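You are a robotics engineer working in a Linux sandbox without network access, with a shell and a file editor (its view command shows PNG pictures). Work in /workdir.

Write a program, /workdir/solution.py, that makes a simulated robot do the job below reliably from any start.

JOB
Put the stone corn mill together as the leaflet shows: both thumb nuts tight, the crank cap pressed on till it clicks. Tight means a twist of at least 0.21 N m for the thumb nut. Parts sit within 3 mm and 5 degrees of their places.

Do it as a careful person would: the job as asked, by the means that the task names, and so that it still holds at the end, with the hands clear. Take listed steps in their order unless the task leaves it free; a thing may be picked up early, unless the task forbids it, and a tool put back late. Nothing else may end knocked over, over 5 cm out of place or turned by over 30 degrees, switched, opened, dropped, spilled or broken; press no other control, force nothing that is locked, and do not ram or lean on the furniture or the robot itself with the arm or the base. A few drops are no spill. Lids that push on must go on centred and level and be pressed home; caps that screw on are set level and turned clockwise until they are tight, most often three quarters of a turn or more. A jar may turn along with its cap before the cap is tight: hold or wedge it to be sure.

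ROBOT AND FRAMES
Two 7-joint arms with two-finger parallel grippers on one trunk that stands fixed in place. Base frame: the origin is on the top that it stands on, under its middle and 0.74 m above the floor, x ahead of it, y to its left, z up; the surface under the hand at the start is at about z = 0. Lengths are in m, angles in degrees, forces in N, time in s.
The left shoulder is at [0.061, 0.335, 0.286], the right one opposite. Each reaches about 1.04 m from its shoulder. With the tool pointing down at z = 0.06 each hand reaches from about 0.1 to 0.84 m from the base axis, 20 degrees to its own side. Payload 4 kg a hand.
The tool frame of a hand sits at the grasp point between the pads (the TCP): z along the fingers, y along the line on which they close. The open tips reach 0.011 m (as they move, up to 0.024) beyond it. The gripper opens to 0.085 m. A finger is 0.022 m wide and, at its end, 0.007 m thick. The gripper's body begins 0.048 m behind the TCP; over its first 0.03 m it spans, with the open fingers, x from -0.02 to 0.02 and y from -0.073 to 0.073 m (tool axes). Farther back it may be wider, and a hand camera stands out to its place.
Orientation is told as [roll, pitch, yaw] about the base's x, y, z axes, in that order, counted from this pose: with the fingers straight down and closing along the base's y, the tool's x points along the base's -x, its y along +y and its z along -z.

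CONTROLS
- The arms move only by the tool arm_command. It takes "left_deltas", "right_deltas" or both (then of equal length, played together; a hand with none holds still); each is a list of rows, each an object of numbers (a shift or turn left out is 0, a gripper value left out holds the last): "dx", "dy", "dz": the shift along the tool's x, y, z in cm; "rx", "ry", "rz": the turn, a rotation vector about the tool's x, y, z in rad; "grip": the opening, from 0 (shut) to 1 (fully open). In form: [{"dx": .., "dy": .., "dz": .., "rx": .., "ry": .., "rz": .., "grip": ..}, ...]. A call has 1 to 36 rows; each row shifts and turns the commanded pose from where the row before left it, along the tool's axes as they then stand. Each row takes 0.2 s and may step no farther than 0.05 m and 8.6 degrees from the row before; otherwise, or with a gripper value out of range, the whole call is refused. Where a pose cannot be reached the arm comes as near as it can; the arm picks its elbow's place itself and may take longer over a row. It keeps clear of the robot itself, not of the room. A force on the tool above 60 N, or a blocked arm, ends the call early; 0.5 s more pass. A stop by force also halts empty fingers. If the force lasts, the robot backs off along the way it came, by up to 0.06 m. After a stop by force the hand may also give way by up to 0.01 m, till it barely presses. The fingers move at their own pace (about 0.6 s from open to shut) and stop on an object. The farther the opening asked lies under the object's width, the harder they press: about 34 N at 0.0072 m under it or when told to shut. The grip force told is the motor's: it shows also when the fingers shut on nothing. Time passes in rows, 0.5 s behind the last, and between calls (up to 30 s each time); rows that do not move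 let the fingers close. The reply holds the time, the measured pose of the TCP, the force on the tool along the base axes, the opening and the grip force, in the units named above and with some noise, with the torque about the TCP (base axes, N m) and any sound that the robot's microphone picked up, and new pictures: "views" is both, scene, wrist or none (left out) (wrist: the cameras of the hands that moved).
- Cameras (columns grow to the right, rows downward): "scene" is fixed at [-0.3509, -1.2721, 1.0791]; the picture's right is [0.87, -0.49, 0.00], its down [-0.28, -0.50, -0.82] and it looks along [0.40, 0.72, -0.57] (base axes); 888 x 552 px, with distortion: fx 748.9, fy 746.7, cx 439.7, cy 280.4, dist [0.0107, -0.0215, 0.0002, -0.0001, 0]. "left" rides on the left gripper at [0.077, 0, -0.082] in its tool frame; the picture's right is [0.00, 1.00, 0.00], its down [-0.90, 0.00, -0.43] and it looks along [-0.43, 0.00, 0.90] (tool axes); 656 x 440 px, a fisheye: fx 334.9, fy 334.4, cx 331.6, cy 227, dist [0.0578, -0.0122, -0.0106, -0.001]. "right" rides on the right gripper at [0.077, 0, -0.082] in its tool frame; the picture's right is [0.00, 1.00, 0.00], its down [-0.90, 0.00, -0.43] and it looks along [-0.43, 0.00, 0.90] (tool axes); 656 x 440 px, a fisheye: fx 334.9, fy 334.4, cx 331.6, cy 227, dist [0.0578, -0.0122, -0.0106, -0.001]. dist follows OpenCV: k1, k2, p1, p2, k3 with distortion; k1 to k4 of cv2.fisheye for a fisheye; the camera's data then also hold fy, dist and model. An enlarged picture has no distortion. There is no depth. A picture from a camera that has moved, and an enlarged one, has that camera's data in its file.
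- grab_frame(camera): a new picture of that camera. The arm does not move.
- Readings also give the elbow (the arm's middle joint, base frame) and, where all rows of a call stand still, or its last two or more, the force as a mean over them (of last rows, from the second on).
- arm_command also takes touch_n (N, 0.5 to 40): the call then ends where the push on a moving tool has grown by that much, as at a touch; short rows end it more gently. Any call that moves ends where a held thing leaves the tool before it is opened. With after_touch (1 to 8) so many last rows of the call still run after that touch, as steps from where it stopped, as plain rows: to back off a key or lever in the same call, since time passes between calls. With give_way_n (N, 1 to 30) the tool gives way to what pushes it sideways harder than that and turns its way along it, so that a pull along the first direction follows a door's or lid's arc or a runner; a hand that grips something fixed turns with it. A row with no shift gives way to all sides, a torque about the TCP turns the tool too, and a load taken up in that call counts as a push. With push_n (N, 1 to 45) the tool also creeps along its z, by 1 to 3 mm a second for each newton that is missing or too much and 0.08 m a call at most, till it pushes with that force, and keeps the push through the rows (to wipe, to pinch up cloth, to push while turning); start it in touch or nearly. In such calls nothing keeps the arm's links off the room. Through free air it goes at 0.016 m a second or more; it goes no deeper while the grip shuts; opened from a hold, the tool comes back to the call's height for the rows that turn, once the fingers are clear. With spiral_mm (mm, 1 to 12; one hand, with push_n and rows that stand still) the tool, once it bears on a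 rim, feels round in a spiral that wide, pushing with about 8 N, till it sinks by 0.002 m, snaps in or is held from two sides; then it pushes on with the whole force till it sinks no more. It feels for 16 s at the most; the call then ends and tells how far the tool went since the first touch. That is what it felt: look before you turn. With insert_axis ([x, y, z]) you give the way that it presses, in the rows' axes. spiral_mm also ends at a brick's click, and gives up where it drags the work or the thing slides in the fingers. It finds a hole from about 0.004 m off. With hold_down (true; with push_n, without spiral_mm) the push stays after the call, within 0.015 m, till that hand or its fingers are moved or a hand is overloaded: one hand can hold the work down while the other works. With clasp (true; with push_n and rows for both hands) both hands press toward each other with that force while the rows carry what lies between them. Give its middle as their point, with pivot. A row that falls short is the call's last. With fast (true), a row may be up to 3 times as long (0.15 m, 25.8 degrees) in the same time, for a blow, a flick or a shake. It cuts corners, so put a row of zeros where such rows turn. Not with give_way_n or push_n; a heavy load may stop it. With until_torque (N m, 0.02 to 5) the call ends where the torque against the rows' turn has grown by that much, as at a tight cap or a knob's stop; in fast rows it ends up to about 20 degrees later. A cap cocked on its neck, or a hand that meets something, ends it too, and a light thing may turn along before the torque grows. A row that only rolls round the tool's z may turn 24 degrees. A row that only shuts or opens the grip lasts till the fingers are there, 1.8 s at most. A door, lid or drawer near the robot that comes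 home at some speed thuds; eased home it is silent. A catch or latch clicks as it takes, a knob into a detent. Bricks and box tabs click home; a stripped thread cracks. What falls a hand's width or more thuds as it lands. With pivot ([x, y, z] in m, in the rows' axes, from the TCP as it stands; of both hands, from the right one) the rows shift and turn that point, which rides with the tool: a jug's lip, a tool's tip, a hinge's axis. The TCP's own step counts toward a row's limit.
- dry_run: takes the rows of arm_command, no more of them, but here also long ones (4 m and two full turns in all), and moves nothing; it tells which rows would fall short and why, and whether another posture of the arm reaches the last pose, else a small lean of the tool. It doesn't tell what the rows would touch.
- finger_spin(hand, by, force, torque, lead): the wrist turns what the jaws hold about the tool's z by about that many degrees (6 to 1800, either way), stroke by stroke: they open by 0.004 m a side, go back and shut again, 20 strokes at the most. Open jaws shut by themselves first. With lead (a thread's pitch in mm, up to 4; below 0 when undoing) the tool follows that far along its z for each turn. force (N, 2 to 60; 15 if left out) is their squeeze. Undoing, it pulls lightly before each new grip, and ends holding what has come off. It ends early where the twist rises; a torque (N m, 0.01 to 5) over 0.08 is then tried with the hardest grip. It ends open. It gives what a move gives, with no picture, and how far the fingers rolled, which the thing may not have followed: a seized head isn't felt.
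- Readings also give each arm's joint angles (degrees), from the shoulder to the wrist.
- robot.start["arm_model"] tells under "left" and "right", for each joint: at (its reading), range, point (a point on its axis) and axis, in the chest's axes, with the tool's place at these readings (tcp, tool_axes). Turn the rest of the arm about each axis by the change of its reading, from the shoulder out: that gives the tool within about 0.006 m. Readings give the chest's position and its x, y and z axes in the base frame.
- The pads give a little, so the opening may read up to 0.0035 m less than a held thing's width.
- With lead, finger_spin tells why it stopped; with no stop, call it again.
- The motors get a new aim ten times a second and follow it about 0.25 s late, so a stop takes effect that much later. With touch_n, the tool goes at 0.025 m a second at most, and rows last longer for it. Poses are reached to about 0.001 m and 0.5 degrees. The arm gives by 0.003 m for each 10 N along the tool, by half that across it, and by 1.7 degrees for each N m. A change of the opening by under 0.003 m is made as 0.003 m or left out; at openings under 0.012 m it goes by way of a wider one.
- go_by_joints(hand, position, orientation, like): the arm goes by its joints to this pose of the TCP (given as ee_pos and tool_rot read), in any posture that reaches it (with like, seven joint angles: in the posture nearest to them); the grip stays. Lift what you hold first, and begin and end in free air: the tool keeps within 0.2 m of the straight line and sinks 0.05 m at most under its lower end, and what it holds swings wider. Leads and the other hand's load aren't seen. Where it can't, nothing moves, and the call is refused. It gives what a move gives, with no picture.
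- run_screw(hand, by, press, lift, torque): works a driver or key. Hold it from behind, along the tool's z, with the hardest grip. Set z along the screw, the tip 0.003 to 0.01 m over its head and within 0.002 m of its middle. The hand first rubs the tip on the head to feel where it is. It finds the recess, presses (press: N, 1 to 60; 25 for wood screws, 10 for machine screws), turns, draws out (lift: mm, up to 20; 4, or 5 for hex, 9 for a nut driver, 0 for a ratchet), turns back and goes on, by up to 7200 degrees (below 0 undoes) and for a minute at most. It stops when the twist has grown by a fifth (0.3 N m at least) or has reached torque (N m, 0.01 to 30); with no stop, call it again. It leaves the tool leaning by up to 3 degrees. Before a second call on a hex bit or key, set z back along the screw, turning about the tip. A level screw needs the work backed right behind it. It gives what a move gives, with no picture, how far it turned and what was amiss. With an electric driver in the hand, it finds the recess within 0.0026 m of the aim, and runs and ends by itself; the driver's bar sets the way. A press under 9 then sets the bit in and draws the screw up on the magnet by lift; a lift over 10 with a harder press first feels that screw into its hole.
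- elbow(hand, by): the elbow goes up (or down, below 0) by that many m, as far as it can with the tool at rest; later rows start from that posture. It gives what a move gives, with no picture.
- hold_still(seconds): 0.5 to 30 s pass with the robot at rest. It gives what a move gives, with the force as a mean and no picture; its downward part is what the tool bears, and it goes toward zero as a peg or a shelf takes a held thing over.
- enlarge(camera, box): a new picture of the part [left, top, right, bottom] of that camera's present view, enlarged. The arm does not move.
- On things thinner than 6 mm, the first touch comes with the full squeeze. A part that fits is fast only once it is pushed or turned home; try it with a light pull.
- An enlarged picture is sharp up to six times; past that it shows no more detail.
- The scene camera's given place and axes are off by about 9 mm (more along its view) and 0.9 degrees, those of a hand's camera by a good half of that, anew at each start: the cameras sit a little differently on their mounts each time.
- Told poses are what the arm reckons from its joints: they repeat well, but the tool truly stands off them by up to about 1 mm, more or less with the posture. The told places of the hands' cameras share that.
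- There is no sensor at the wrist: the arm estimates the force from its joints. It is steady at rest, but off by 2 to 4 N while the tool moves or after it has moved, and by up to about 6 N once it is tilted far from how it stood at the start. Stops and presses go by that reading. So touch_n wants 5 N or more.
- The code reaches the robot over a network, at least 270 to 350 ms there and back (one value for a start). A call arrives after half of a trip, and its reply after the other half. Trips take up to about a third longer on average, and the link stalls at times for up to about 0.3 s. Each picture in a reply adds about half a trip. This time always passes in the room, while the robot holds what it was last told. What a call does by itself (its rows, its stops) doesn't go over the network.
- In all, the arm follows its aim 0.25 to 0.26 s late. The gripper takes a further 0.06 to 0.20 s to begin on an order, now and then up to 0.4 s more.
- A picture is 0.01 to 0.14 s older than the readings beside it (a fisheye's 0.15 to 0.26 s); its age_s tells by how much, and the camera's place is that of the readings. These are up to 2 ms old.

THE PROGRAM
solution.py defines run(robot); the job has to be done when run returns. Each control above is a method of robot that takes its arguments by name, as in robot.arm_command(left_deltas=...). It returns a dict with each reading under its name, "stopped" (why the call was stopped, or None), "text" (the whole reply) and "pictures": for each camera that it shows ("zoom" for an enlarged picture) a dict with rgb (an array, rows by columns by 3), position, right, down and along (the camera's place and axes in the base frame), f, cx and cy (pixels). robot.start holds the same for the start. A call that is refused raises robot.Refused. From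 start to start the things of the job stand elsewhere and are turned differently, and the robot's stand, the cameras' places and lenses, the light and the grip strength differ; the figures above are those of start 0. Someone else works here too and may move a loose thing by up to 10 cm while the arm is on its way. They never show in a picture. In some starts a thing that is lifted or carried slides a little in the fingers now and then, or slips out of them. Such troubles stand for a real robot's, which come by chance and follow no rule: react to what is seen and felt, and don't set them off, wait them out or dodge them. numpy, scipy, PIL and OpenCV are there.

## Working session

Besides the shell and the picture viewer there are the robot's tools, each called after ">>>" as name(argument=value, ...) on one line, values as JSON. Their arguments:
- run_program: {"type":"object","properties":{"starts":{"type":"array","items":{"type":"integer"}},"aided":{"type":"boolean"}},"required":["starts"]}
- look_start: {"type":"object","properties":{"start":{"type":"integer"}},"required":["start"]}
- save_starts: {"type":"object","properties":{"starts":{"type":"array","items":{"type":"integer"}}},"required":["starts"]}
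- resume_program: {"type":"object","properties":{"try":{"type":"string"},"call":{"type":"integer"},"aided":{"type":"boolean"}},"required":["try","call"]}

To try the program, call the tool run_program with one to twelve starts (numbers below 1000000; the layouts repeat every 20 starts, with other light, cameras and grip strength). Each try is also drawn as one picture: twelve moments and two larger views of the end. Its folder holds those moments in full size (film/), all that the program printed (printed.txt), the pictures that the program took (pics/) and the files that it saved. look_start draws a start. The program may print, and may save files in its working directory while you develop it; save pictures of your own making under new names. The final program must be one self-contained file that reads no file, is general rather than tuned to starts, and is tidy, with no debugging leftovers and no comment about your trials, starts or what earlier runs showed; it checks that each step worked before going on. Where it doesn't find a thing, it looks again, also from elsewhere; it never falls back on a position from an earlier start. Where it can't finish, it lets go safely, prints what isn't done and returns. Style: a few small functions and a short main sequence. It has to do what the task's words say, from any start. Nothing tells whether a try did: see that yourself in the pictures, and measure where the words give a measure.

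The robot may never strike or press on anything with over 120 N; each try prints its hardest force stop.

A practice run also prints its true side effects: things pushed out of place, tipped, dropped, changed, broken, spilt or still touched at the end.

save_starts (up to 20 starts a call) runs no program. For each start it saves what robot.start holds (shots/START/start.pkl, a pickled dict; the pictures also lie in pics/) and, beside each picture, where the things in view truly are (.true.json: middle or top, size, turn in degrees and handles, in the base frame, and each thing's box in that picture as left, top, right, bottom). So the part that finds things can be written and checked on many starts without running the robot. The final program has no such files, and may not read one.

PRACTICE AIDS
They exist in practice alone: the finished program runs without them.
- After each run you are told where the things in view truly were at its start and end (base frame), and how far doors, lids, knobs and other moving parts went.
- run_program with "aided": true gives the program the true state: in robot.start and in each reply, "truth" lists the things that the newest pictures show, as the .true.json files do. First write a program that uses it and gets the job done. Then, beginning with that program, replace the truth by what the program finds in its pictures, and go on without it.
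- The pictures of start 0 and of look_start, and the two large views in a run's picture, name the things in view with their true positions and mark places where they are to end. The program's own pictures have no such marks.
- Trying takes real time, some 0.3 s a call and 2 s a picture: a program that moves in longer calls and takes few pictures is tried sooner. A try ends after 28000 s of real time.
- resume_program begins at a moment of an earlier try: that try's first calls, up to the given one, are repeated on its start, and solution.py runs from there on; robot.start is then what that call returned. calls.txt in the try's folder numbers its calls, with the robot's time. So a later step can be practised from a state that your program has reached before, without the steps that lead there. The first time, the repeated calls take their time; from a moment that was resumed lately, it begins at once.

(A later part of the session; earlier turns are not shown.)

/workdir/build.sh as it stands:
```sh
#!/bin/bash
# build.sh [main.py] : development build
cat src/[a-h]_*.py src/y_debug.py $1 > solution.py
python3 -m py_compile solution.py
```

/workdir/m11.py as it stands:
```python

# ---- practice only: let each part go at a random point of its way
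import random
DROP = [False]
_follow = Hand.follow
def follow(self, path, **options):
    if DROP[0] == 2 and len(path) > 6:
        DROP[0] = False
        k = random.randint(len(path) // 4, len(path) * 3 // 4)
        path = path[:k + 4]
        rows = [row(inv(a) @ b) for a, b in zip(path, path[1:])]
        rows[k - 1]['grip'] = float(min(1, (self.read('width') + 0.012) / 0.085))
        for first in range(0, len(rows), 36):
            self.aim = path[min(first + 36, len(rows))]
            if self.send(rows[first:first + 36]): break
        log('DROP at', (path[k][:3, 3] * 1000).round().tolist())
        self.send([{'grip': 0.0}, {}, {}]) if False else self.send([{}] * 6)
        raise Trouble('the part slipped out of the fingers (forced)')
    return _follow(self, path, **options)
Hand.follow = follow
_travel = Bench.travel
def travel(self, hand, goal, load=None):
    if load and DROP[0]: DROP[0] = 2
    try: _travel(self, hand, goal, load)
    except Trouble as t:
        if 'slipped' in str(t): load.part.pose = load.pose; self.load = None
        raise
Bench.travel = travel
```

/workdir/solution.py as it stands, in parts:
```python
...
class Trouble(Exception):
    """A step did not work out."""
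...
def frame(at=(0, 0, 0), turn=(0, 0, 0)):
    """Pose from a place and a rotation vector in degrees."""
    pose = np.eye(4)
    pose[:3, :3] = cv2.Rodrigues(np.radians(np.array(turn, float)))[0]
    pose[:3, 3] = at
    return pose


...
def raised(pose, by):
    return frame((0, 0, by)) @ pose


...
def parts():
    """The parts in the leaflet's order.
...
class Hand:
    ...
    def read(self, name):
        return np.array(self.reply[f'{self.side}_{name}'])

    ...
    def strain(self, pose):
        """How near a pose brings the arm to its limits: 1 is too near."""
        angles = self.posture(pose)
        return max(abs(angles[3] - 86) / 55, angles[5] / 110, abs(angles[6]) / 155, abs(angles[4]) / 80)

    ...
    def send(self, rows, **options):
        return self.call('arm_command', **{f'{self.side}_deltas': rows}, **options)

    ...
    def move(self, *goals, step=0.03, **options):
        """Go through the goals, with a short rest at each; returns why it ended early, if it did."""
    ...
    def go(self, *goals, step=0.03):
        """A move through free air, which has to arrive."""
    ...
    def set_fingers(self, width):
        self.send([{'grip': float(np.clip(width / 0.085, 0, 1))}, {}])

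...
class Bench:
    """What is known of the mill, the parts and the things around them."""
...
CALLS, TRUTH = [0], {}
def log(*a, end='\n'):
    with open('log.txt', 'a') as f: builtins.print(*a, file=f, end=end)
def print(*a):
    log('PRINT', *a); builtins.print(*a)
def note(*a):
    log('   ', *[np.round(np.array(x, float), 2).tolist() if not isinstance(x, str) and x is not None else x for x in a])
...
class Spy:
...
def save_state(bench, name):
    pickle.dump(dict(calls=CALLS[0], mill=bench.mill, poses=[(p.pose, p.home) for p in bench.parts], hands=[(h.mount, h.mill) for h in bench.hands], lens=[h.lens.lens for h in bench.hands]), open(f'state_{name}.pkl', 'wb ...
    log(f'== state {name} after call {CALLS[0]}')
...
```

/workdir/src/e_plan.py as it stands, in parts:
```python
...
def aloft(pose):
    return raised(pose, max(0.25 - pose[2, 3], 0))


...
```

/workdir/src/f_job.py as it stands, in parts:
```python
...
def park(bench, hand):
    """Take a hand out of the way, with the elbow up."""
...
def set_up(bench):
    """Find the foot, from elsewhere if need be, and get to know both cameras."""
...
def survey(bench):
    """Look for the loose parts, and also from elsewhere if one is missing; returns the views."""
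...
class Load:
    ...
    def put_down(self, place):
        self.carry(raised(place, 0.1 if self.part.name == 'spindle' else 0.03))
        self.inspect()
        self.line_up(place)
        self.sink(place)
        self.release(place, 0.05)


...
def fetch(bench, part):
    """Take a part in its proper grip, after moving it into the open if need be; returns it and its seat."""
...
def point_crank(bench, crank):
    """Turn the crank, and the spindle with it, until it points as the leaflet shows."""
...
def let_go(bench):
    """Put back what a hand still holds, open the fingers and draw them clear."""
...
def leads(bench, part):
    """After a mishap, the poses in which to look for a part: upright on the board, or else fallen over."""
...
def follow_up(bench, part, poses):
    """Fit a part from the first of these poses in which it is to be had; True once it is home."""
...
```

```bash
cd /workdir; cat src/f_job.py src/y_debug.py
```

```text
# ------------------------------------------------------------------ looking round

def find_foot(views):
    return Survey(views).find(PLATE, (RED, PLATE[0]), [(upright((0, 0, BOARD), yaw), 1) for yaw in range(-20, 21, 5)])


def park(bench, hand):
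    """Take a hand out of the way, with the elbow up."""
    rest = tool((0.40, hand.sign * 0.40 - 0.08 + 0.5 * bench.mill[1, 3], 0.34), 0)
    if norm((hand.pose - rest)[:3, 3]) > 0.01:
        bench.travel(hand, rest)
    if abs(hand.read('joint angles')[2]) > 25:
        hand.swing(rest)


def take_turn(bench, hand):
    """Make room for one hand to work."""
    for other in bench.hands:
        if other is not hand or abs(hand.read('joint angles')[2]) > 45:
            park(bench, other)


def calibrate(bench, hand):
    """Find the foot exactly, and the camera's true place on the hand, from views all round the foot."""
    take_turn(bench, hand)
    bench.travel(hand, tool(apply(bench.mill, (0, 0, 0.24)), 0))
    views = [hand.look()]
    hand.mill = find_foot(views)
    if hand.mill is None:
        raise Trouble('the foot is not where it seemed to be')
    for y, turn in ((None, 0), (-STUD, 0), (0, -80), (STUD, 0), (0, 80)):
        if y is not None:
            at = apply(hand.mill, (0, y * hand.sign / 1000, 0.165))
            bench.travel(hand, tool(at, bearing(at - hand.shoulder) + turn))
            views += [hand.look([solid], hand.mill, 0.012) for solid in FOOT if solid.at[1] * y * hand.sign >= 0]
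        mount, mill = hand.mount, hand.mill
        values, quality = fit(FOOT, views, lambda v, view: inv(view.tool @ mount @ frame(v[:3], v[3:6]))
                              @ mill @ upright((*v[6:8], 0), v[8]), [0.005] * 3 + [0.6] * 3 + [0.01, 0.01, 3], 0.015)
        hand.mount, hand.mill = mount @ frame(values[:3], values[3:6]), mill @ upright((*values[6:8], 0), values[8])
        note('calibrate', quality, values[:3] * 1000, values[3:6], hand.mill[:3, 3] * 1000, heading(hand.mill))
    if quality < 0.3:
        raise Trouble('the foot was not recognised')
    bench.mill = hand.mill


def set_up(bench):
    """Find the foot, from elsewhere if need be, and get to know both cameras."""
    for x in (0.36, 0.28, 0.46):
        for hand in bench.hands[::-1]:
            hand.swing(tool((x, 0.3 * hand.sign - 0.03, 0.34), 0))
        bench.mill = find_foot([hand.look() for hand in bench.hands])
        if bench.mill is not None:
            break
    else:
        raise Trouble('the mill foot was not found')
    for hand in bench.hands[::-1]:
        bench.parts[1].pose = bench.mill @ frame((*np.array(HOLDER) / 1000, 0))
        calibrate(bench, hand)


def scan(bench, x, height):
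    """Views all along the board."""
    views = []
    for hand in sorted(bench.hands, key=lambda hand: hand.sign * hand.pose[1, 3]):
        take_turn(bench, hand)
        hand.set_fingers(0.085)
        for y in (0.04, 0.19, 0.34):
            bench.travel(hand, tool(apply(bench.mill, (x, hand.sign * y, height)), 0))
            views.append(hand.look())
    return views


def survey(bench):
    """Look for the loose parts, and also from elsewhere if one is missing; returns the views."""
    views = []
    for x, height in ((-0.01, 0.28), (0.06, 0.32), (-0.07, 0.28)):
        views += scan(bench, x, height)
        bench.identify(views)
        if all(part.pose is not None for part in bench.parts):
            break
    return views


def locate(hand, shape, pose, turns=(0,), reach=0.008, least=0.4):
    """The exact pose of a thing that rests near that pose, perhaps turned, or None."""
    guesses, margin = [pose @ upright((0, 0, 0), turn) for turn in turns], reach + 0.004
    if lying(pose):
        guesses, margin = [pose @ frame((0, 0, 0.03 + slide), (turn, 0, 0)) @ frame((0, 0, -0.03)) for slide, turn
                           in product((0, 0.007, -0.007, 0.014, -0.014), (0, 8, -8, 16, -16))], 0.024
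    found, quality = settle(shape, [hand.look(shape, pose, margin)], guesses, reach)
    note('locate', quality, (found - pose)[:2, 3] * 1000, wrap(heading(found) - heading(pose)))
    return found if quality > least else None


def seated(hand, part, seat, least=0.35):
    """The part's pose if the camera shows it down on its seat, or None."""
    droop = frame(turn=(0, PLAY * (part.name == 'crank'), 0))
    guesses = [seat @ upright((0, 0, 0), turn) @ droop for turn in part.turns]
    found, quality = refine(part.shape, [hand.look(part.shape, guesses[0], 0.008)], guesses, seat,
                            [0.002, 0.002, 0.002, 1, 1, 3], 0.005)
    off = (found - seat)[:3, 3]
    note('seated', quality, (inv(hand.mill) @ found)[:3, 3] * 1000 - np.array(part.seat) * (0, 1, 1), turn_of(inv(guesses[0]) @ found))
    return found if quality > least and abs(off[2]) < 0.003 and norm(off[:2]) < 0.005 else None


# ------------------------------------------------------------------ handling

class Load:
    """A part in a hand."""

    def __init__(self, bench, part, grip, hand, hold):
        """Look at the part closely and close the fingers on it."""
        self.bench, self.part, self.hand = bench, part, hand
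        self.width, self.wobble = grip.width / 1000, grip.wobble
        take_turn(bench, hand)
        hand.set_fingers(self.width + 2 * GAPE)
        rise = 0.06 if lying(part.pose) else 0.03 + max(skin(part.shape)[:, 2].max(), 0.038) - grip.at[2] / 1000
        back = frame(way_up(part.pose) * rise)
        bench.travel(hand, back @ part.pose @ hold)
        pose = locate(hand, part.toppled[0] if part.toppled and lying(part.pose) else part.shape, part.pose, part.turns)
        if pose is None:
            raise Missing(f'the {part.name} is not where it was')
        part.pose = pose
        hand.go(back @ pose @ hold)
        if hand.move(pose @ hold, touch_n=10):
            raise Missing(f'something is in the way of the fingers at the {part.name}')
        hand.set_fingers(0)
        self.grasped = self.held = inv(hand.pose) @ pose  # the part in the tool's frame, at first and at present
        self.held[1, 3] = inv(hold)[1, 3]
        self.check(Missing)
        bench.load = self

    @property
    def pose(self):
        return self.hand.pose @ self.held

    def above(self, place):
        return self.pose[2, 3] - place[2, 3]

    def check(self, trouble=Trouble):
        if abs(self.hand.read('width') - self.width + 0.0005) > min(0.004, self.width * 0.6):
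            raise trouble(f'the {self.part.name} is not in the fingers')

    def inspect(self):
        """See how the part sits in the fingers, as it may have slid in them; False if that cannot be made out."""
        self.check()
        hand, shape, pose = self.hand, self.part.shape, self.hand.pose @ self.grasped
        pads = hand.pose @ frame((0, 0, tip(self.width) - 0.005))
        spare = apply(pose, skin(shape))[:, 2].max() - pads[2, 3]
        shifts = list(product(np.arange(0, max(spare, 0.006), 0.005), self.wobble, self.wobble))
        guesses = [pads @ frame(turn=(droop, 0, 0)) @ inv(pads) @ raised(pose, -slide) @ upright((0, 0, 0), turn)
                   for slide, droop, turn in shifts]
        found, quality = refine(shape, [hand.look(shape, pose, 0.012)], guesses, pads,
                                [0.001, 0.0005, 0.0015, max(1, *self.wobble), 4, 3], 0.005,
                                [0.04 * any(shift) + 4 * shift[0] for shift in shifts])
        note('in hand', quality, (inv(pads) @ found @ inv(pose) @ pads)[:3, 3] * 1000, turn_of(inv(pads) @ found @ inv(pose) @ pads))
        if quality > 0.18:
            self.held = inv(hand.pose) @ found
        return quality > 0.18

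    def carry(self, place):
        self.hand.go(raised(self.hand.aim, 0.045 if self.part.name == 'spindle' else 0.02), step=0.01)
        self.bench.travel(self.hand, place @ inv(self.held), self)

    def line_up(self, place):
        self.hand.go(raised(place, self.above(place)) @ inv(self.held))

    def sink(self, place):
        """Straight down, until it touches."""
        self.hand.move(raised(self.hand.aim, -self.above(place) - 0.06), step=0.003, touch_n=7)
        note('above', self.above(place) * 1000)
        self.check()

    def release(self, place, rise):
        self.hand.set_fingers(self.width + 2 * GAPE)
        self.part.pose, self.bench.load = place, None
        self.hand.move(raised(self.hand.pose, rise))

    def put_down(self, place):
        self.carry(raised(place, 0.1 if self.part.name == 'spindle' else 0.03))
        self.inspect()
        self.line_up(place)
        self.sink(place)
        self.release(place, 0.05)


def ways_out(bench, part):
    """Grips and places for moving a part into the open; one that lies is stood up, or else turned so that it can be."""
    grip, nearby = part.spare or part.grip, bench.free_places(part)
    if not lying(part.pose):
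        yield grip, nearby
        return
    slanted = SideGrip((0, 0, skin(part.shape)[:, 2].max() * 1000 - 8), grip.width, (40, 50, -40, -50, -60))
    anywhere = bench.free_places(part, 25)[::2]
    yield slanted, anywhere
    turned = [place @ frame((0, 0, part.pose[2, 3] - BOARD), (0, -90, 0)) for place in nearby[::3]]
    yield SideGrip(grip.at, grip.width, (90, -90)), [
        pose for pose in turned if bench.choose(part, slanted, lambda hand: anywhere, pose)]


def move_out(bench, part):
    """Move a part to where it is easier to take."""
    for grip, places in ways_out(bench, part):
        plan = bench.choose(part, grip, lambda hand: places)
        if plan:
            return Load(bench, part, grip, *plan[:2]).put_down(plan[2])
    raise Missing(f'there is no way to take the {part.name}')


def fetch(bench, part):
    """Take a part in its proper grip, after moving it into the open if need be; returns it and its seat."""
    twins = [twin for twin in bench.parts if twin.name == part.name and not twin.home and twin.pose is not None]
    if not twins:
        raise Missing(f'the {part.name} was not found')
    for _ in range(4):
        for twin in twins:
            part.pose, twin.pose = twin.pose, part.pose
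            plan = bench.choose(part, part.grip, lambda hand: seats(part, hand.mill))
            if plan:
                return Load(bench, part, part.grip, *plan[:2]), plan[2]
        move_out(bench, part)
        twins = [part]
    raise Missing(f'the {part.name} cannot be taken as it has to be')


# ------------------------------------------------------------------ the job

def twist(hand, goal, pace):
    """Turn what the fingers hold and let go; returns the twist (N m) that it took in the end."""
    stopped = hand.follow([hand.aim] + hand.line(hand.aim, goal, 0.01, pace), until_torque=HARD)
    holding = hand.read('moment')[2]
    hand.set_fingers(0.036)
    note('twist', holding, hand.read('moment')[2])
    return HARD if 'torque' in stopped else holding - hand.read('moment')[2]


def tighten(load, seat):
    """Run a nut down its stud in half turns, then go on in short, slow strokes until it is tight."""
    hand, middle = load.hand, bearing(seat[:3, 3] - load.hand.shoulder)

    def holding(gap, turn):
        return seat @ upright((0, 0, max(gap, 0)), middle + turn - heading(seat @ inv(load.held))) @ inv(load.held)

    gap, down, twists = load.above(seat), False, []
    load.bench.load = None  # once on the thread it cannot be put back
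    for stroke in range(60):
        start = wrap(heading(hand.pose) - middle)
        end, pace = (start - 45, 1.5) if down else (-90, 8)
        torque = twist(hand, holding(gap - PITCH * (start - end) / 360, end), pace)
        gap -= PITCH * (start - wrap(heading(hand.pose) - middle)) / 360
        note('stroke', gap * 1000, torque)
        if down:
            twists.append(torque)
        if twists.count(HARD) >= 5 or (len(twists) >= 14 and max(twists) > TIGHT):  # weak fingers need many strokes
            return
        down = down or gap < -0.0005 or (gap < 0.002 and torque > TIGHT)
        hand.go(holding(gap, 90 - 9 * (stroke % 4) * down))  # the grip falls on other ribs each time
        hand.set_fingers(0)
        load.check()
    raise Trouble('the thumb nut does not get tight')


def press_home(hand):
    """Press on the cap, harder and harder, until it clicks."""
    for force in (16, 24, 32):
        hand.send([{}] * 8, push_n=force)
        if set(hand.sounds) - {'thud'}:
            return
    raise Trouble('the cap did not click')


def way_on(bench, hand, part, seat):
    """The seat, lined up with the spindle for the parts that fit it closely."""
    spindle = seats(bench.parts[1], hand.mill)[0]
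    if part.name in ('crank', 'cap'):
        hand.go(hand.aim @ frame((0, 0.03, 0)))  # the part would hide the spindle's head
        shape, turns = (HEAD, bench.parts[1].turns) if part.name == 'crank' else (HEAD[1:], (0,))
        head = locate(hand, shape, spindle, turns, 0.005, 0.3)
        spindle = seat if head is None else head
    elif part.name != 'lower stone':
        return seat
    turn = wrap(heading(spindle) - heading(seat), 90) if part.yaws else 0
    return upright((*spindle[:2, 3], seat[2, 3]), heading(seat) + turn)


def slide_on(load, seat, hover):
    """Slide a part down as far as it goes; where it catches, look again and feel for the way."""
    hand, part = load.hand, load.part
    rest = 0.0105 if part.name == 'thumb nut' else 0.003
    for attempt in range(4):
        if not load.inspect() and not part.retaken:
            part.retaken = True
            raise Trouble(f'the {part.name} has shifted in the fingers')
        way = way_on(load.bench, hand, part, seat)
        load.line_up(way)
        load.sink(way)
        if load.above(seat) > rest:
            load.inspect()
        if load.above(seat) > rest and attempt and part.name != 'hopper':  # that would turn in its grip
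            hand.send([{}], push_n=10, spiral_mm=4, insert_axis=(-hand.pose[2, :3]).tolist())
            load.sink(way)
        if load.above(seat) <= rest:
            return
        hand.move(raised(hand.pose, -load.above(hover)), step=0.005)
    raise Trouble(f'the {part.name} does not go down')


def fit_part(bench, part):
    """One step of the leaflet."""
    load, seat = fetch(bench, part)
    hand, hover = load.hand, raised(seat, part.entry / 1000 + 0.03)
    load.carry(hover)
    hand.sounds.clear()
    slide_on(load, seat, hover)
    if part.name == 'thumb nut':
        tighten(load, seat)
    if part.name == 'cap':
        press_home(hand)
    part.home, bench.load = True, None
    if part.name in ('lower stone', 'upper stone', 'crank', 'cap'):
        hand.move(raised(seat, load.above(seat)) @ inv(load.held))
    load.release(seat, -load.above(hover))
    if seated(hand, part, seat) is None:
        raise Trouble(f'the {part.name} does not show on its seat')


def point_crank(bench, crank):
    """Turn the crank, and the spindle with it, until it points as the leaflet shows."""
    plan = bench.choose(crank, crank.grip, lambda hand: seats(crank, hand.mill))
    if plan is None:
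        raise Trouble('the crank is out of reach')
    hand, hold, seat = plan
    take_turn(bench, hand)
    for _ in range(3):
        hand.set_fingers(crank.grip.width / 1000 + 2 * GAPE)
        bench.travel(hand, raised(seat @ hold, 0.055))
        pose = seated(hand, crank, seat)
        if pose is None:
            raise Trouble('the crank does not show on its seat')
        off = wrap(heading(seat) - heading(pose))
        if abs(off) < 2 or hand.move(seat @ hold, touch_n=10):
            return
        hand.set_fingers(0)
        hand.move(*[seat @ upright((0, 0, 0), turn) @ hold for turn in (off + np.sign(off) * PLAY, off)])


def let_go(bench):
    """Put back what a hand still holds, open the fingers and draw them clear."""
    load = bench.load
    if load:
        load.hand.send([{}] * 4)
        load.width, place = load.hand.read('width'), load.part.pose
        if load.width < 0.001:
            load.part.pose = load.pose
        elif leaning(place):
            load.put_down(upright(bench.free_places(load.part)[0][:3, 3], heading(load.pose)))
        else:
            load.put_down(place)
    bench.load = None
    for hand in bench.hands:
        hand.set_fingers(hand.read('width') + 2 * GAPE)
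        clear = raised(hand.pose, max(0.28 - hand.pose[2, 3], 0))
        hand.move(clear)
        hand.move(tool(clear[:3, 3], heading(clear)))  # a slanted hand may not get as high


def recover(bench, part):
    """After a mishap: empty the hands, and see whether the part is on its seat all the same."""
    let_go(bench)
    was_home, part.home = part.home, False
    for hand in bench.hands:
        seat = seats(part, hand.mill)[0]
        if norm((hand.pose - seat)[:2, 3]) < 0.07 and (was_home or part.name not in ('thumb nut', 'cap')):
            hand.set_fingers(0.085)
            hand.go(raised(hand.pose, 0.25 - hand.pose[2, 3]))
            if seated(hand, part, seat, 0.35 if was_home else 0.55) is not None:
                part.pose, part.home = seat, True


def leads(bench, part):
    """After a mishap, the poses in which to look for a part: upright on the board, or else fallen over."""
    recover(bench, part)
    if not part.home:
        near = (bench.mill if part.pose is None else part.pose)[:3, 3]
        views = survey(bench)
        yield part.pose
        yield from bench.fallen(part, near, views[:12] + scan(bench, 0.04, 0.3))


def follow_up(bench, part, poses):
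    """Fit a part from the first of these poses in which it is to be had; True once it is home."""
    for part.pose in poses:
        try:
            fit_part(bench, part)
            break
        except Missing as trouble:
            print(trouble)
            let_go(bench)
    return part.home


def persist(bench, part):
    """Do a step, and set about it anew after a mishap."""
    for mishaps in range(5):
        try:
            if follow_up(bench, part, leads(bench, part) if mishaps else [part.pose]):
                return
        except Trouble as trouble:
            print(trouble)
    raise Trouble(f'gave up on the {part.name}')


def run(robot):
    bench = Bench(robot)
    try:
        set_up(bench)
        survey(bench)
        for part in bench.parts:
            persist(bench, part)
        point_crank(bench, bench.parts[-2])
    except Trouble as trouble:
        print(trouble)
    try:
        let_go(bench)
        for hand in bench.hands if bench.mill is not None else []:
            park(bench, hand)
    except Trouble as trouble:
        print(trouble)
    undone = [part.name for part in bench.parts if not part.home]
    print('not fitted: ' + ', '.join(undone) if undone else 'the mill is assembled')


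# ================================================================== development only
import pickle, os, time, json, builtins, traceback
from PIL import Image
np.set_printoptions(precision=2, suppress=True, linewidth=220)
CALLS, TRUTH = [0], {}
def log(*a, end='\n'):
    with open('log.txt', 'a') as f: builtins.print(*a, file=f, end=end)
def print(*a):
    log('PRINT', *a); builtins.print(*a)
def note(*a):
    log('   ', *[np.round(np.array(x, float), 2).tolist() if not isinstance(x, str) and x is not None else x for x in a])
_call = Hand.call
def call(self, control, **k):
    aim = self.aim; s = _call(self, control, **k); CALLS[0] += 1
    d = ((self.pose[:3, 3] - aim[:3, 3]) * 1000).round(1).tolist()
    r = self.reply
    rows = k.get(self.side + '_deltas', [])
    opts = {a: b for a, b in k.items() if not a.endswith('deltas') and a not in ('like', 'position', 'orientation', 'hand', 'insert_axis')}
    if rows and 'grip' in rows[0]: opts['grip'] = round(rows[0]['grip'] * 85, 1)
    extra = {a: b for a, b in r.items() if not a.startswith(('left', 'right', 'chest', 'stopped')) and a not in ('text', 'clock', 'pictures', 'truth', 'stopped', 'arm_model')}
    log(f"#{CALLS[0]} t{r['clock']:.0f} {self.side[0]} {'' if control == 'arm_command' else control}{opts or ''} p{(self.read('ee_pos') * 1000).round(1).tolist()} d{d} F{self.read('ft_force').round().astype(int).tolist()} w{self.read('width') * 1000:.1f} ey{self.read('elbow')[1] - (self.mill[1, 3] if self.mill is not None else 0):.2f} q{self.read('joint angles').round().astype(int).tolist()} {(s or '')[:150].replace('the force on the tool changed by as much as was asked; the commanded pose now lies on the row', 'TOUCH')} {extra or ''}")
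    if 'push_n' in k: log('    TEXT', [l for l in r['text'].split('\n') if not l.startswith(('left', 'right', 'chest', 'clock'))])
    return s
Hand.call = call
class Spy:
    def __init__(self, robot): self.robot = robot
    def __getattr__(self, name):
        f = getattr(self.robot, name)
        if not callable(f) or isinstance(f, type): return f
        def g(**k):
            r = f(**k); Spy.last = r; return r
        return g
_look = Hand.look
def look(self, *a, **k):
    n = CALLS[0]; v = _look(self, *a, **k)
    if CALLS[0] == n: CALLS[0] += 1
    v.n, v.side, v.width, v.truth = CALLS[0], self.side, float(self.read('width')), Spy.last.get('truth', [])
    pickle.dump(dict(v.lens, tool=v.tool, side=self.side, mount=self.mount, width=v.width, n=v.n, truth=v.truth), open(f'v{v.n:03d}.pkl', 'wb'))
    return v
Hand.look = look
NAMES = {'TUBE': 'feed worm', 'PAN': 'masa pan', 'SPINDLE': 'mill spindle', 'HEAD': 'mill spindle', 'LOWER': 'lower millstone', 'UPPER': 'upper millstone', 'WORM': 'feed worm', 'SLEEVE': 'spacer sleeve', 'HOPPER': 'mill hopper', 'NUT': 'thumb nut', 'CRANK': 'mill crank', 'CAP': 'crank cap'}
MID = {'TUBE': 29, 'PAN': 15, 'SPINDLE': 84.5, 'HEAD': 84.5, 'LOWER': 17, 'UPPER': 17.5, 'WORM': 29, 'SLEEVE': 18, 'HOPPER': 23, 'NUT': 8.5, 'CRANK': 22, 'CAP': 8}
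_refine = refine
def refine(shape, views, guesses, axes, slack, reach, handicaps=0):
    found, q = _refine(shape, views, guesses, axes, slack, reach, handicaps)
    if len(views) > 1: return found, q
    v = views[0]
    im = v.lens['rgb'].copy(); pose = inv(v.tool @ v.mount) @ found
    for u in v.trace(shape, pose)[1]: cv2.circle(im, (int(u[0] * 8), int(u[1] * 8)), 7, (0, 255, 255), -1, cv2.LINE_AA, 3)
    Image.fromarray(im).save(f'o{v.n:03d}.jpg', quality=88)
    name = [k for k, s in globals().items() if s is shape and k.isupper()]
    pickle.dump(dict(shape=name, pose=pose, guesses=guesses, axes=axes, q=q, slack=slack, reach=reach), open(f'f{v.n:03d}.pkl', 'wb'))
    log(f'    (o{v.n:03d})', end='')
    if name and name[0] in NAMES:
        mid = apply(found, (0.041 * (name[0] == 'CRANK'), 0, MID[name[0]] / 1000))
        ts = [t for t in v.truth if t['name'] == NAMES[name[0]]]
        if ts:
            t = min(ts, key=lambda t: norm(t['centre'] - mid)); log(f" [true-seen {((t['centre'] - mid) * 1000).round(1).tolist()} tilt {t['tilt']} yaw {t['yaw']:.0f} seen {heading(found):.0f}]", end='')
    return found, q
def save_state(bench, name):
    pickle.dump(dict(calls=CALLS[0], mill=bench.mill, poses=[(p.pose, p.home) for p in bench.parts], hands=[(h.mount, h.mill) for h in bench.hands], lens=[h.lens.lens for h in bench.hands]), open(f'state_{name}.pkl', 'wb'))
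    log(f'== state {name} after call {CALLS[0]}')
def load_state(robot, path):
    s = pickle.load(open(path, 'rb'))
    robot.start['pictures'] = dict(zip(('left', 'right'), s['lens']))
    bench = Bench(Spy(robot)); bench.mill = s['mill']; CALLS[0] = s['calls']
    for p, x in zip(bench.parts, s['poses']): p.pose, p.home = x
    for h, x in zip(bench.hands, s['hands']): h.mount, h.mill = x
    return bench
_fit_part = fit_part
def fit_part(bench, part):
    note('=====', part.name); save_state(bench, CALLS[0]); _fit_part(bench, part)
_recover = recover
def recover(bench, part):
    for t in bench.hands[0].robot.grab_frame(camera='scene').get('truth', []):
        if part.name.split()[-1] in t['name']: log('NOW', t['name'], t['centre'], 'yaw', t['yaw'], 'tilt', t['tilt'])
    CALLS[0] += 1; note('===== recover', part.name); save_state(bench, CALLS[0]); _recover(bench, part)
_run = run
def run(robot):
    try:
        _run(Spy(robot))
        if 'truth' in robot.start:
            for t in robot.grab_frame(camera='scene')['truth']: log('END', t['name'], t['centre'], 'yaw', t['yaw'], 'tilt', t['tilt'])
    except Exception:
        log(traceback.format_exc()); raise
```

```bash
cd /workdir; python3 - <<'EOF'
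import re
p='src/f_job.py'; s=open(p).read()
old=s[s.index("def run(robot):"):]
new='''def withdraw(bench):
    """Leave the work with empty hands, and take them out of the way."""
    try:
        let_go(bench)
        for hand in bench.hands if bench.mill is not None else []:
            park(bench, hand)
    except Trouble as trouble:
        print(trouble)


def run(robot):
    bench = Bench(robot)
    try:
        set_up(bench)
        survey(bench)
        for part in bench.parts:
            persist(bench, part)
        point_crank(bench, bench.parts[-2])
        print('the mill is assembled')
    except Trouble as trouble:
        undone = [part.name for part in bench.parts if not part.home] or ['pointing the crank']
        print(f'{trouble}; not done:', ', '.join(undone))
    withdraw(bench)
'''
open(p,'w').write(s.replace(old,new))
EOF
cat > m14.py <<'EOF'

def persist(bench, part):
    for mishaps in range(3):
        try:
            if follow_up(bench, part, leads(bench, part) if mishaps else [part.pose]):
                return
        except Trouble as trouble:
            print(trouble)
    raise Trouble(f'gave up on the {part.name}')
_fit = fit_part
def topple(b, part):
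    state = {'n': 0}
    def trial(bench, part):
        note('===== trial', part.name); save_state(bench, CALLS[0])
        load, seat = fetch(bench, part); hand = load.hand
        if state['n'] == 0:
            state['n'] = 1
            hand.go(raised(hand.aim, 0.02), step=0.01)
            sides = sorted((1, -1), key=lambda s: hand.strain(aloft(hand.aim @ frame(turn=(0, s * 30, 0)))))
            hand.move(hand.aim @ frame(turn=(0, sides[0] * 30, 0)))
            hand.set_fingers(0.06); hand.send([{}] * 5); part.pose = load.pose; bench.load = None
            raise Trouble('toppled (forced)')
        load.put_down(part.pose); part.home = True; log('RESULT', part.name, 'taken in its proper grip')
    global fit_part
    fit_part = trial
    try: persist(b, part)
    except Trouble as t:
        log('RESULT', t); let_go(b)
    fit_part = _fit; part.home = False
def run(robot):
    b = Bench(Spy(robot)); random.seed(int(robot.start['left_ee_pos'][0] * 1e4) + int(robot.start['right_ee_pos'][1] * 1e4))
    set_up(b); survey(b)
    try:
        topple(b, b.parts[4])
    except Trouble as t:
        log('RESULT', t)
    except Exception:
        log(traceback.format_exc()); raise
    withdraw(b)
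    for t in b.hands[0].robot.grab_frame(camera='scene')['truth']: log('END', t['name'], t['centre'], 'yaw', t['yaw'], 'tilt', t['tilt'])
EOF
sed -n '1,/^Bench.travel = travel/p' m11.py > /tmp/m11a.py; cat /tmp/m11a.py m14.py > /tmp/main.py; ./build.sh /tmp/main.py; grep -c . solution.py
```

```text
1151
```

>>> run_program(starts=[450,451,452,453,454,455], aided=true)

```text
start 450: the program ran to its end; ended at 554 s after 195 calls; force stops 0; side effects: none; picture: runs/044_start450/film.png
truly, at the start (base frame, m): masa pan middle [0.442, 0.255, 0.027], turned -90.0 degrees; mill spindle middle [0.482, 0.125, 0.097], turned -90.0 degrees; lower millstone middle [0.277, 0.275, 0.029], turned -90.0 degrees; upper millstone middle [0.277, 0.14, 0.03], turned -90.0 degrees; feed worm middle [0.53, 0.079, 0.041], turned -169.0 degrees; spacer sleeve middle [0.32, -0.199, 0.03], turned 177.0 degrees; spacer sleeve middle [0.23, -0.318, 0.03], turned 147.0 degrees; mill hopper middle [0.459, -0.334, 0.035], turned 79.0 degrees; mill crank middle [0.303, -0.29, 0.034], turned -90.0 degrees; thumb nut middle [0.251, -0.119, 0.021], turned 10.0 degrees; thumb nut middle [0.226, -0.187, 0.021], turned 90.0 degrees; crank cap middle [0.253, 0.026, 0.02], turned 15.0 degrees; mill foot middle [0.372, -0.04, 0.078], turned -90.0 degrees; mill leaflet middle [0.667, 0.008, 0.133], turned -87.0 degrees; white parts board middle [0.372, -0.04, 0.024], turned -90.0 degrees; red salsa jar middle [0.252, -0.535, 0.036], turned -100.0 degrees
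truly, at the end (base frame, m): masa pan middle [0.442, 0.255, 0.027], turned -90.0 degrees; mill spindle middle [0.482, 0.125, 0.097], turned -92.0 degrees; lower millstone middle [0.277, 0.275, 0.029], turned -90.0 degrees; upper millstone middle [0.277, 0.14, 0.03], turned -90.0 degrees; feed worm middle [0.471, 0.021, 0.041], turned 142.0 degrees; spacer sleeve middle [0.32, -0.199, 0.03], turned 177.0 degrees; spacer sleeve middle [0.23, -0.318, 0.03], turned 147.0 degrees; mill hopper middle [0.459, -0.334, 0.035], turned 79.0 degrees; mill crank middle [0.303, -0.29, 0.034], turned -90.0 degrees; thumb nut middle [0.251, -0.119, 0.021], turned 10.0 degrees; thumb nut middle [0.226, -0.187, 0.021], turned 90.0 degrees; crank cap middle [0.253, 0.026, 0.02], turned 15.0 degrees; red salsa jar middle [0.252, -0.535, 0.036], turned -100.0 degrees; green salsa jar middle [0.272, -0.625, 0.036], turned -98.0 degrees; masa flour box middle [0.292, -0.73, 0.038], turned -7.0 degrees
toppled (forced)
the worm was not found

start 451: the program ran to its end; ended at 740 s after 267 calls; force stops 0; side effects: none; picture: runs/044_start451/film.png
truly, at the start (base frame, m): masa pan middle [0.442, 0.305, 0.027], turned -90.0 degrees; mill spindle middle [0.482, 0.175, 0.097], turned -90.0 degrees; lower millstone middle [0.25, 0.352, 0.029], turned 145.0 degrees; upper millstone middle [0.277, 0.19, 0.03], turned -90.0 degrees; feed worm middle [0.525, 0.202, 0.041], turned 5.0 degrees; spacer sleeve middle [0.293, -0.284, 0.03], turned 116.0 degrees; spacer sleeve middle [0.226, -0.075, 0.03], turned -38.0 degrees; mill hopper middle [0.462, -0.252, 0.035], turned -90.0 degrees; mill crank middle [0.322, -0.181, 0.034], turned 26.0 degrees; thumb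 nut middle [0.31, -0.332, 0.021], turned -30.0 degrees; thumb nut middle [0.247, -0.281, 0.021], turned 170.0 degrees; crank cap middle [0.228, -0.185, 0.02], turned 91.0 degrees; mill foot middle [0.372, 0.01, 0.078], turned -90.0 degrees; mill leaflet middle [0.653, 0.016, 0.133], turned -91.0 degrees; white parts board middle [0.372, 0.01, 0.024], turned -90.0 degrees
truly, at the end (base frame, m): masa pan middle [0.442, 0.305, 0.027], turned -90.0 degrees; mill spindle middle [0.483, 0.176, 0.097], turned -79.0 degrees; lower millstone middle [0.25, 0.352, 0.029], turned 145.0 degrees; upper millstone middle [0.277, 0.19, 0.03], turned -90.0 degrees; feed worm middle [0.523, 0.193, 0.023], turned 105.0 degrees; spacer sleeve middle [0.293, -0.284, 0.03], turned 116.0 degrees; spacer sleeve middle [0.226, -0.075, 0.03], turned -38.0 degrees; mill hopper middle [0.462, -0.252, 0.035], turned -90.0 degrees; mill crank middle [0.322, -0.181, 0.034], turned 26.0 degrees; thumb nut middle [0.31, -0.332, 0.021], turned -30.0 degrees; thumb nut middle [0.247, -0.281, 0.021], turned 170.0 degrees; crank cap middle [0.228, -0.185, 0.02], turned 91.0 degrees; red salsa jar middle [0.252, -0.485, 0.036], turned -100.0 degrees; green salsa jar middle [0.272, -0.575, 0.036], turned -98.0 degrees; masa flour box middle [0.292, -0.68, 0.038], turned -7.0 degrees; mill foot middle [0.372, 0.01, 0.078], turned -90.0 degrees
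toppled (forced)
the worm was not found
there is no way to take the worm
there is no way to take the worm
there is no way to take the worm
the worm was not found
there is no way to take the worm
there is no way to take the worm
there is no way to take the worm

start 452: the program ran to its end; ended at 749 s after 272 calls; force stops 0; side effects: none; picture: runs/044_start452/film.png
truly, at the start (base frame, m): masa pan middle [0.392, 0.255, 0.027], turned -90.0 degrees; mill spindle middle [0.432, 0.125, 0.097], turned -90.0 degrees; lower millstone middle [0.233, 0.324, 0.029], turned 150.0 degrees; upper millstone middle [0.227, 0.14, 0.03], turned -90.0 degrees; feed worm middle [0.374, 0.145, 0.041], turned -73.0 degrees; spacer sleeve middle [0.268, -0.389, 0.03], turned -154.0 degrees; spacer sleeve middle [0.303, -0.217, 0.03], turned -105.0 degrees; mill hopper middle [0.412, -0.302, 0.035], turned -90.0 degrees; mill crank middle [0.283, -0.298, 0.034], turned -156.0 degrees; thumb nut middle [0.179, -0.345, 0.021], turned -154.0 degrees; thumb nut middle [0.21, -0.139, 0.021], turned -118.0 degrees; crank cap middle [0.186, -0.015, 0.02], turned 37.0 degrees; mill foot middle [0.322, -0.04, 0.078], turned -90.0 degrees; white parts board middle [0.322, -0.04, 0.024], turned -90.0 degrees; mill leaflet middle [0.621, 0.028, 0.133], turned -88.0 degrees
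truly, at the end (base frame, m): masa pan middle [0.392, 0.256, 0.027], turned -90.0 degrees; mill spindle middle [0.432, 0.125, 0.097], turned -90.0 degrees; lower millstone middle [0.233, 0.324, 0.029], turned 150.0 degrees; upper millstone middle [0.227, 0.14, 0.03], turned -90.0 degrees; feed worm middle [0.361, 0.149, 0.023], turned -146.0 degrees; spacer sleeve middle [0.268, -0.389, 0.03], turned -154.0 degrees; spacer sleeve middle [0.303, -0.217, 0.03], turned -105.0 degrees; mill hopper middle [0.412, -0.302, 0.035], turned -90.0 degrees; mill crank middle [0.283, -0.298, 0.034], turned -156.0 degrees; thumb nut middle [0.179, -0.345, 0.021], turned -154.0 degrees; thumb nut middle [0.21, -0.139, 0.021], turned -118.0 degrees; crank cap middle [0.186, -0.015, 0.02], turned 37.0 degrees; red salsa jar middle [0.202, -0.535, 0.036], turned -100.0 degrees; green salsa jar middle [0.222, -0.625, 0.036], turned -98.0 degrees; masa flour box middle [0.242, -0.73, 0.038], turned -7.0 degrees; mill leaflet middle [0.621, 0.028, 0.133], turned -88.0 degrees
toppled (forced)
the worm was not found
there is no way to take the worm
there is no way to take the worm
there is no way to take the worm
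the worm was not found
there is no way to take the worm
there is no way to take the worm
there is no way to take the worm

start 453: the program ran to its end; ended at 479 s after 175 calls; force stops 0; side effects: none; picture: runs/044_start453/film.png
truly, at the start (base frame, m): masa pan middle [0.459, 0.404, 0.027], turned -88.0 degrees; mill spindle middle [0.432, 0.225, 0.097], turned -90.0 degrees; lower millstone middle [0.281, 0.424, 0.029], turned -74.0 degrees; upper millstone middle [0.259, 0.265, 0.03], turned -178.0 degrees; feed worm middle [0.454, 0.134, 0.041], turned -87.0 degrees; spacer sleeve middle [0.329, -0.257, 0.03], turned -90.0 degrees; spacer sleeve middle [0.202, -0.046, 0.03], turned 169.0 degrees; mill hopper middle [0.412, -0.202, 0.035], turned -90.0 degrees; mill crank middle [0.185, -0.291, 0.034], turned 28.0 degrees; thumb nut middle [0.262, -0.124, 0.021], turned 106.0 degrees; thumb nut middle [0.21, -0.142, 0.021], turned 173.0 degrees; crank cap middle [0.198, 0.013, 0.02], turned -38.0 degrees; mill foot middle [0.322, 0.06, 0.078], turned -90.0 degrees; mill leaflet middle [0.599, 0.06, 0.133], turned -90.0 degrees; white parts board middle [0.322, 0.06, 0.024], turned -90.0 degrees
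truly, at the end (base frame, m): masa pan middle [0.459, 0.404, 0.027], turned -88.0 degrees; mill spindle middle [0.432, 0.225, 0.097], turned -90.0 degrees; lower millstone middle [0.281, 0.424, 0.029], turned -74.0 degrees; upper millstone middle [0.259, 0.265, 0.03], turned -178.0 degrees; feed worm middle [0.423, 0.121, 0.041], turned -128.0 degrees; spacer sleeve middle [0.329, -0.257, 0.03], turned -90.0 degrees; spacer sleeve middle [0.202, -0.046, 0.03], turned 169.0 degrees; mill hopper middle [0.412, -0.202, 0.035], turned -90.0 degrees; mill crank middle [0.185, -0.291, 0.034], turned 28.0 degrees; thumb nut middle [0.262, -0.124, 0.021], turned 106.0 degrees; thumb nut middle [0.21, -0.142, 0.021], turned 173.0 degrees; crank cap middle [0.198, 0.013, 0.02], turned -38.0 degrees; green salsa jar middle [0.222, -0.525, 0.036], turned -98.0 degrees; red salsa jar middle [0.202, -0.435, 0.036], turned -100.0 degrees; masa flour box middle [0.242, -0.63, 0.038], turned -7.0 degrees; mill leaflet middle [0.599, 0.06, 0.133], turned -90.0 degrees
toppled (forced)
there is no way to take the worm

start 454: the program ran to its end; ended at 542 s after 224 calls; force stops 0; side effects: none; picture: runs/044_start454/film.png
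truly, at the start (base frame, m): masa pan middle [0.484, 0.283, 0.027], turned -92.0 degrees; mill spindle middle [0.482, 0.125, 0.097], turned -90.0 degrees; lower millstone middle [0.236, 0.317, 0.029], turned 126.0 degrees; upper millstone middle [0.277, 0.14, 0.03], turned -90.0 degrees; feed worm middle [0.451, 0.124, 0.041], turned -5.0 degrees; spacer sleeve middle [0.293, -0.308, 0.03], turned 155.0 degrees; spacer sleeve middle [0.223, 0.026, 0.03], turned -118.0 degrees; mill hopper middle [0.462, -0.302, 0.035], turned -90.0 degrees; mill crank middle [0.332, -0.297, 0.034], turned -90.0 degrees; thumb nut middle [0.334, -0.19, 0.021], turned -157.0 degrees; thumb nut middle [0.35, -0.408, 0.021], turned -44.0 degrees; crank cap middle [0.287, -0.233, 0.02], turned 167.0 degrees; mill foot middle [0.372, -0.04, 0.078], turned -90.0 degrees; white parts board middle [0.372, -0.04, 0.024], turned -90.0 degrees; mill leaflet middle [0.673, -0.053, 0.133], turned -90.0 degrees
truly, at the end (base frame, m): masa pan middle [0.484, 0.283, 0.027], turned -92.0 degrees; mill spindle middle [0.482, 0.125, 0.097], turned -90.0 degrees; lower millstone middle [0.236, 0.317, 0.029], turned 126.0 degrees; upper millstone middle [0.277, 0.14, 0.03], turned -90.0 degrees; feed worm middle [0.451, 0.124, 0.041], turned -5.0 degrees; spacer sleeve middle [0.293, -0.308, 0.03], turned 155.0 degrees; spacer sleeve middle [0.223, 0.026, 0.03], turned -118.0 degrees; mill hopper middle [0.462, -0.302, 0.035], turned -90.0 degrees; mill crank middle [0.332, -0.297, 0.034], turned -90.0 degrees; thumb nut middle [0.334, -0.19, 0.021], turned -157.0 degrees; thumb nut middle [0.35, -0.408, 0.021], turned -44.0 degrees; crank cap middle [0.287, -0.233, 0.02], turned 167.0 degrees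; red salsa jar middle [0.252, -0.535, 0.036], turned -100.0 degrees; green salsa jar middle [0.272, -0.625, 0.036], turned -98.0 degrees; masa flour box middle [0.292, -0.73, 0.038], turned -7.0 degrees
something is in the way of the fingers at the worm
something is in the way of the fingers at the worm
the worm is not where it was
there is no way to take the worm
the worm is not where it was
something is in the way of the fingers at the worm
the worm is not where it was
there is no way to take the worm
there is no way to take the worm

start 455: the program ran to its end; ended at 529 s after 190 calls; force stops 0; side effects: none; picture: runs/044_start455/film.png
truly, at the start (base frame, m): masa pan middle [0.387, 0.373, 0.027], turned -111.0 degrees; mill spindle middle [0.432, 0.175, 0.097], turned -90.0 degrees; lower millstone middle [0.227, 0.325, 0.029], turned -90.0 degrees; upper millstone middle [0.186, 0.204, 0.03], turned 4.0 degrees; feed worm middle [0.426, 0.047, 0.041], turned -81.0 degrees; spacer sleeve middle [0.208, -0.113, 0.03], turned 23.0 degrees; spacer sleeve middle [0.304, -0.223, 0.03], turned 5.0 degrees; mill hopper middle [0.412, -0.252, 0.035], turned -90.0 degrees; mill crank middle [0.284, -0.321, 0.034], turned -137.0 degrees; thumb nut middle [0.198, -0.337, 0.021], turned -74.0 degrees; thumb nut middle [0.213, -0.068, 0.021], turned 167.0 degrees; crank cap middle [0.264, -0.184, 0.02], turned 129.0 degrees; mill leaflet middle [0.62, -0.022, 0.133], turned -87.0 degrees; mill foot middle [0.322, 0.01, 0.078], turned -90.0 degrees; white parts board middle [0.322, 0.01, 0.024], turned -90.0 degrees
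truly, at the end (base frame, m): masa pan middle [0.387, 0.373, 0.027], turned -111.0 degrees; mill spindle middle [0.433, 0.175, 0.097], turned -90.0 degrees; lower millstone middle [0.227, 0.325, 0.029], turned -90.0 degrees; upper millstone middle [0.186, 0.204, 0.03], turned 4.0 degrees; feed worm middle [0.462, 0.029, 0.041], turned -142.0 degrees; spacer sleeve middle [0.208, -0.113, 0.03], turned 23.0 degrees; spacer sleeve middle [0.304, -0.223, 0.03], turned 5.0 degrees; mill hopper middle [0.412, -0.252, 0.035], turned -90.0 degrees; mill crank middle [0.284, -0.321, 0.034], turned -137.0 degrees; thumb nut middle [0.198, -0.337, 0.021], turned -74.0 degrees; thumb nut middle [0.213, -0.068, 0.021], turned 167.0 degrees; crank cap middle [0.264, -0.184, 0.02], turned 129.0 degrees; red salsa jar middle [0.202, -0.485, 0.036], turned -100.0 degrees; green salsa jar middle [0.222, -0.575, 0.036], turned -98.0 degrees; masa flour box middle [0.242, -0.68, 0.038], turned -7.0 degrees
toppled (forced)
the worm was not found
```

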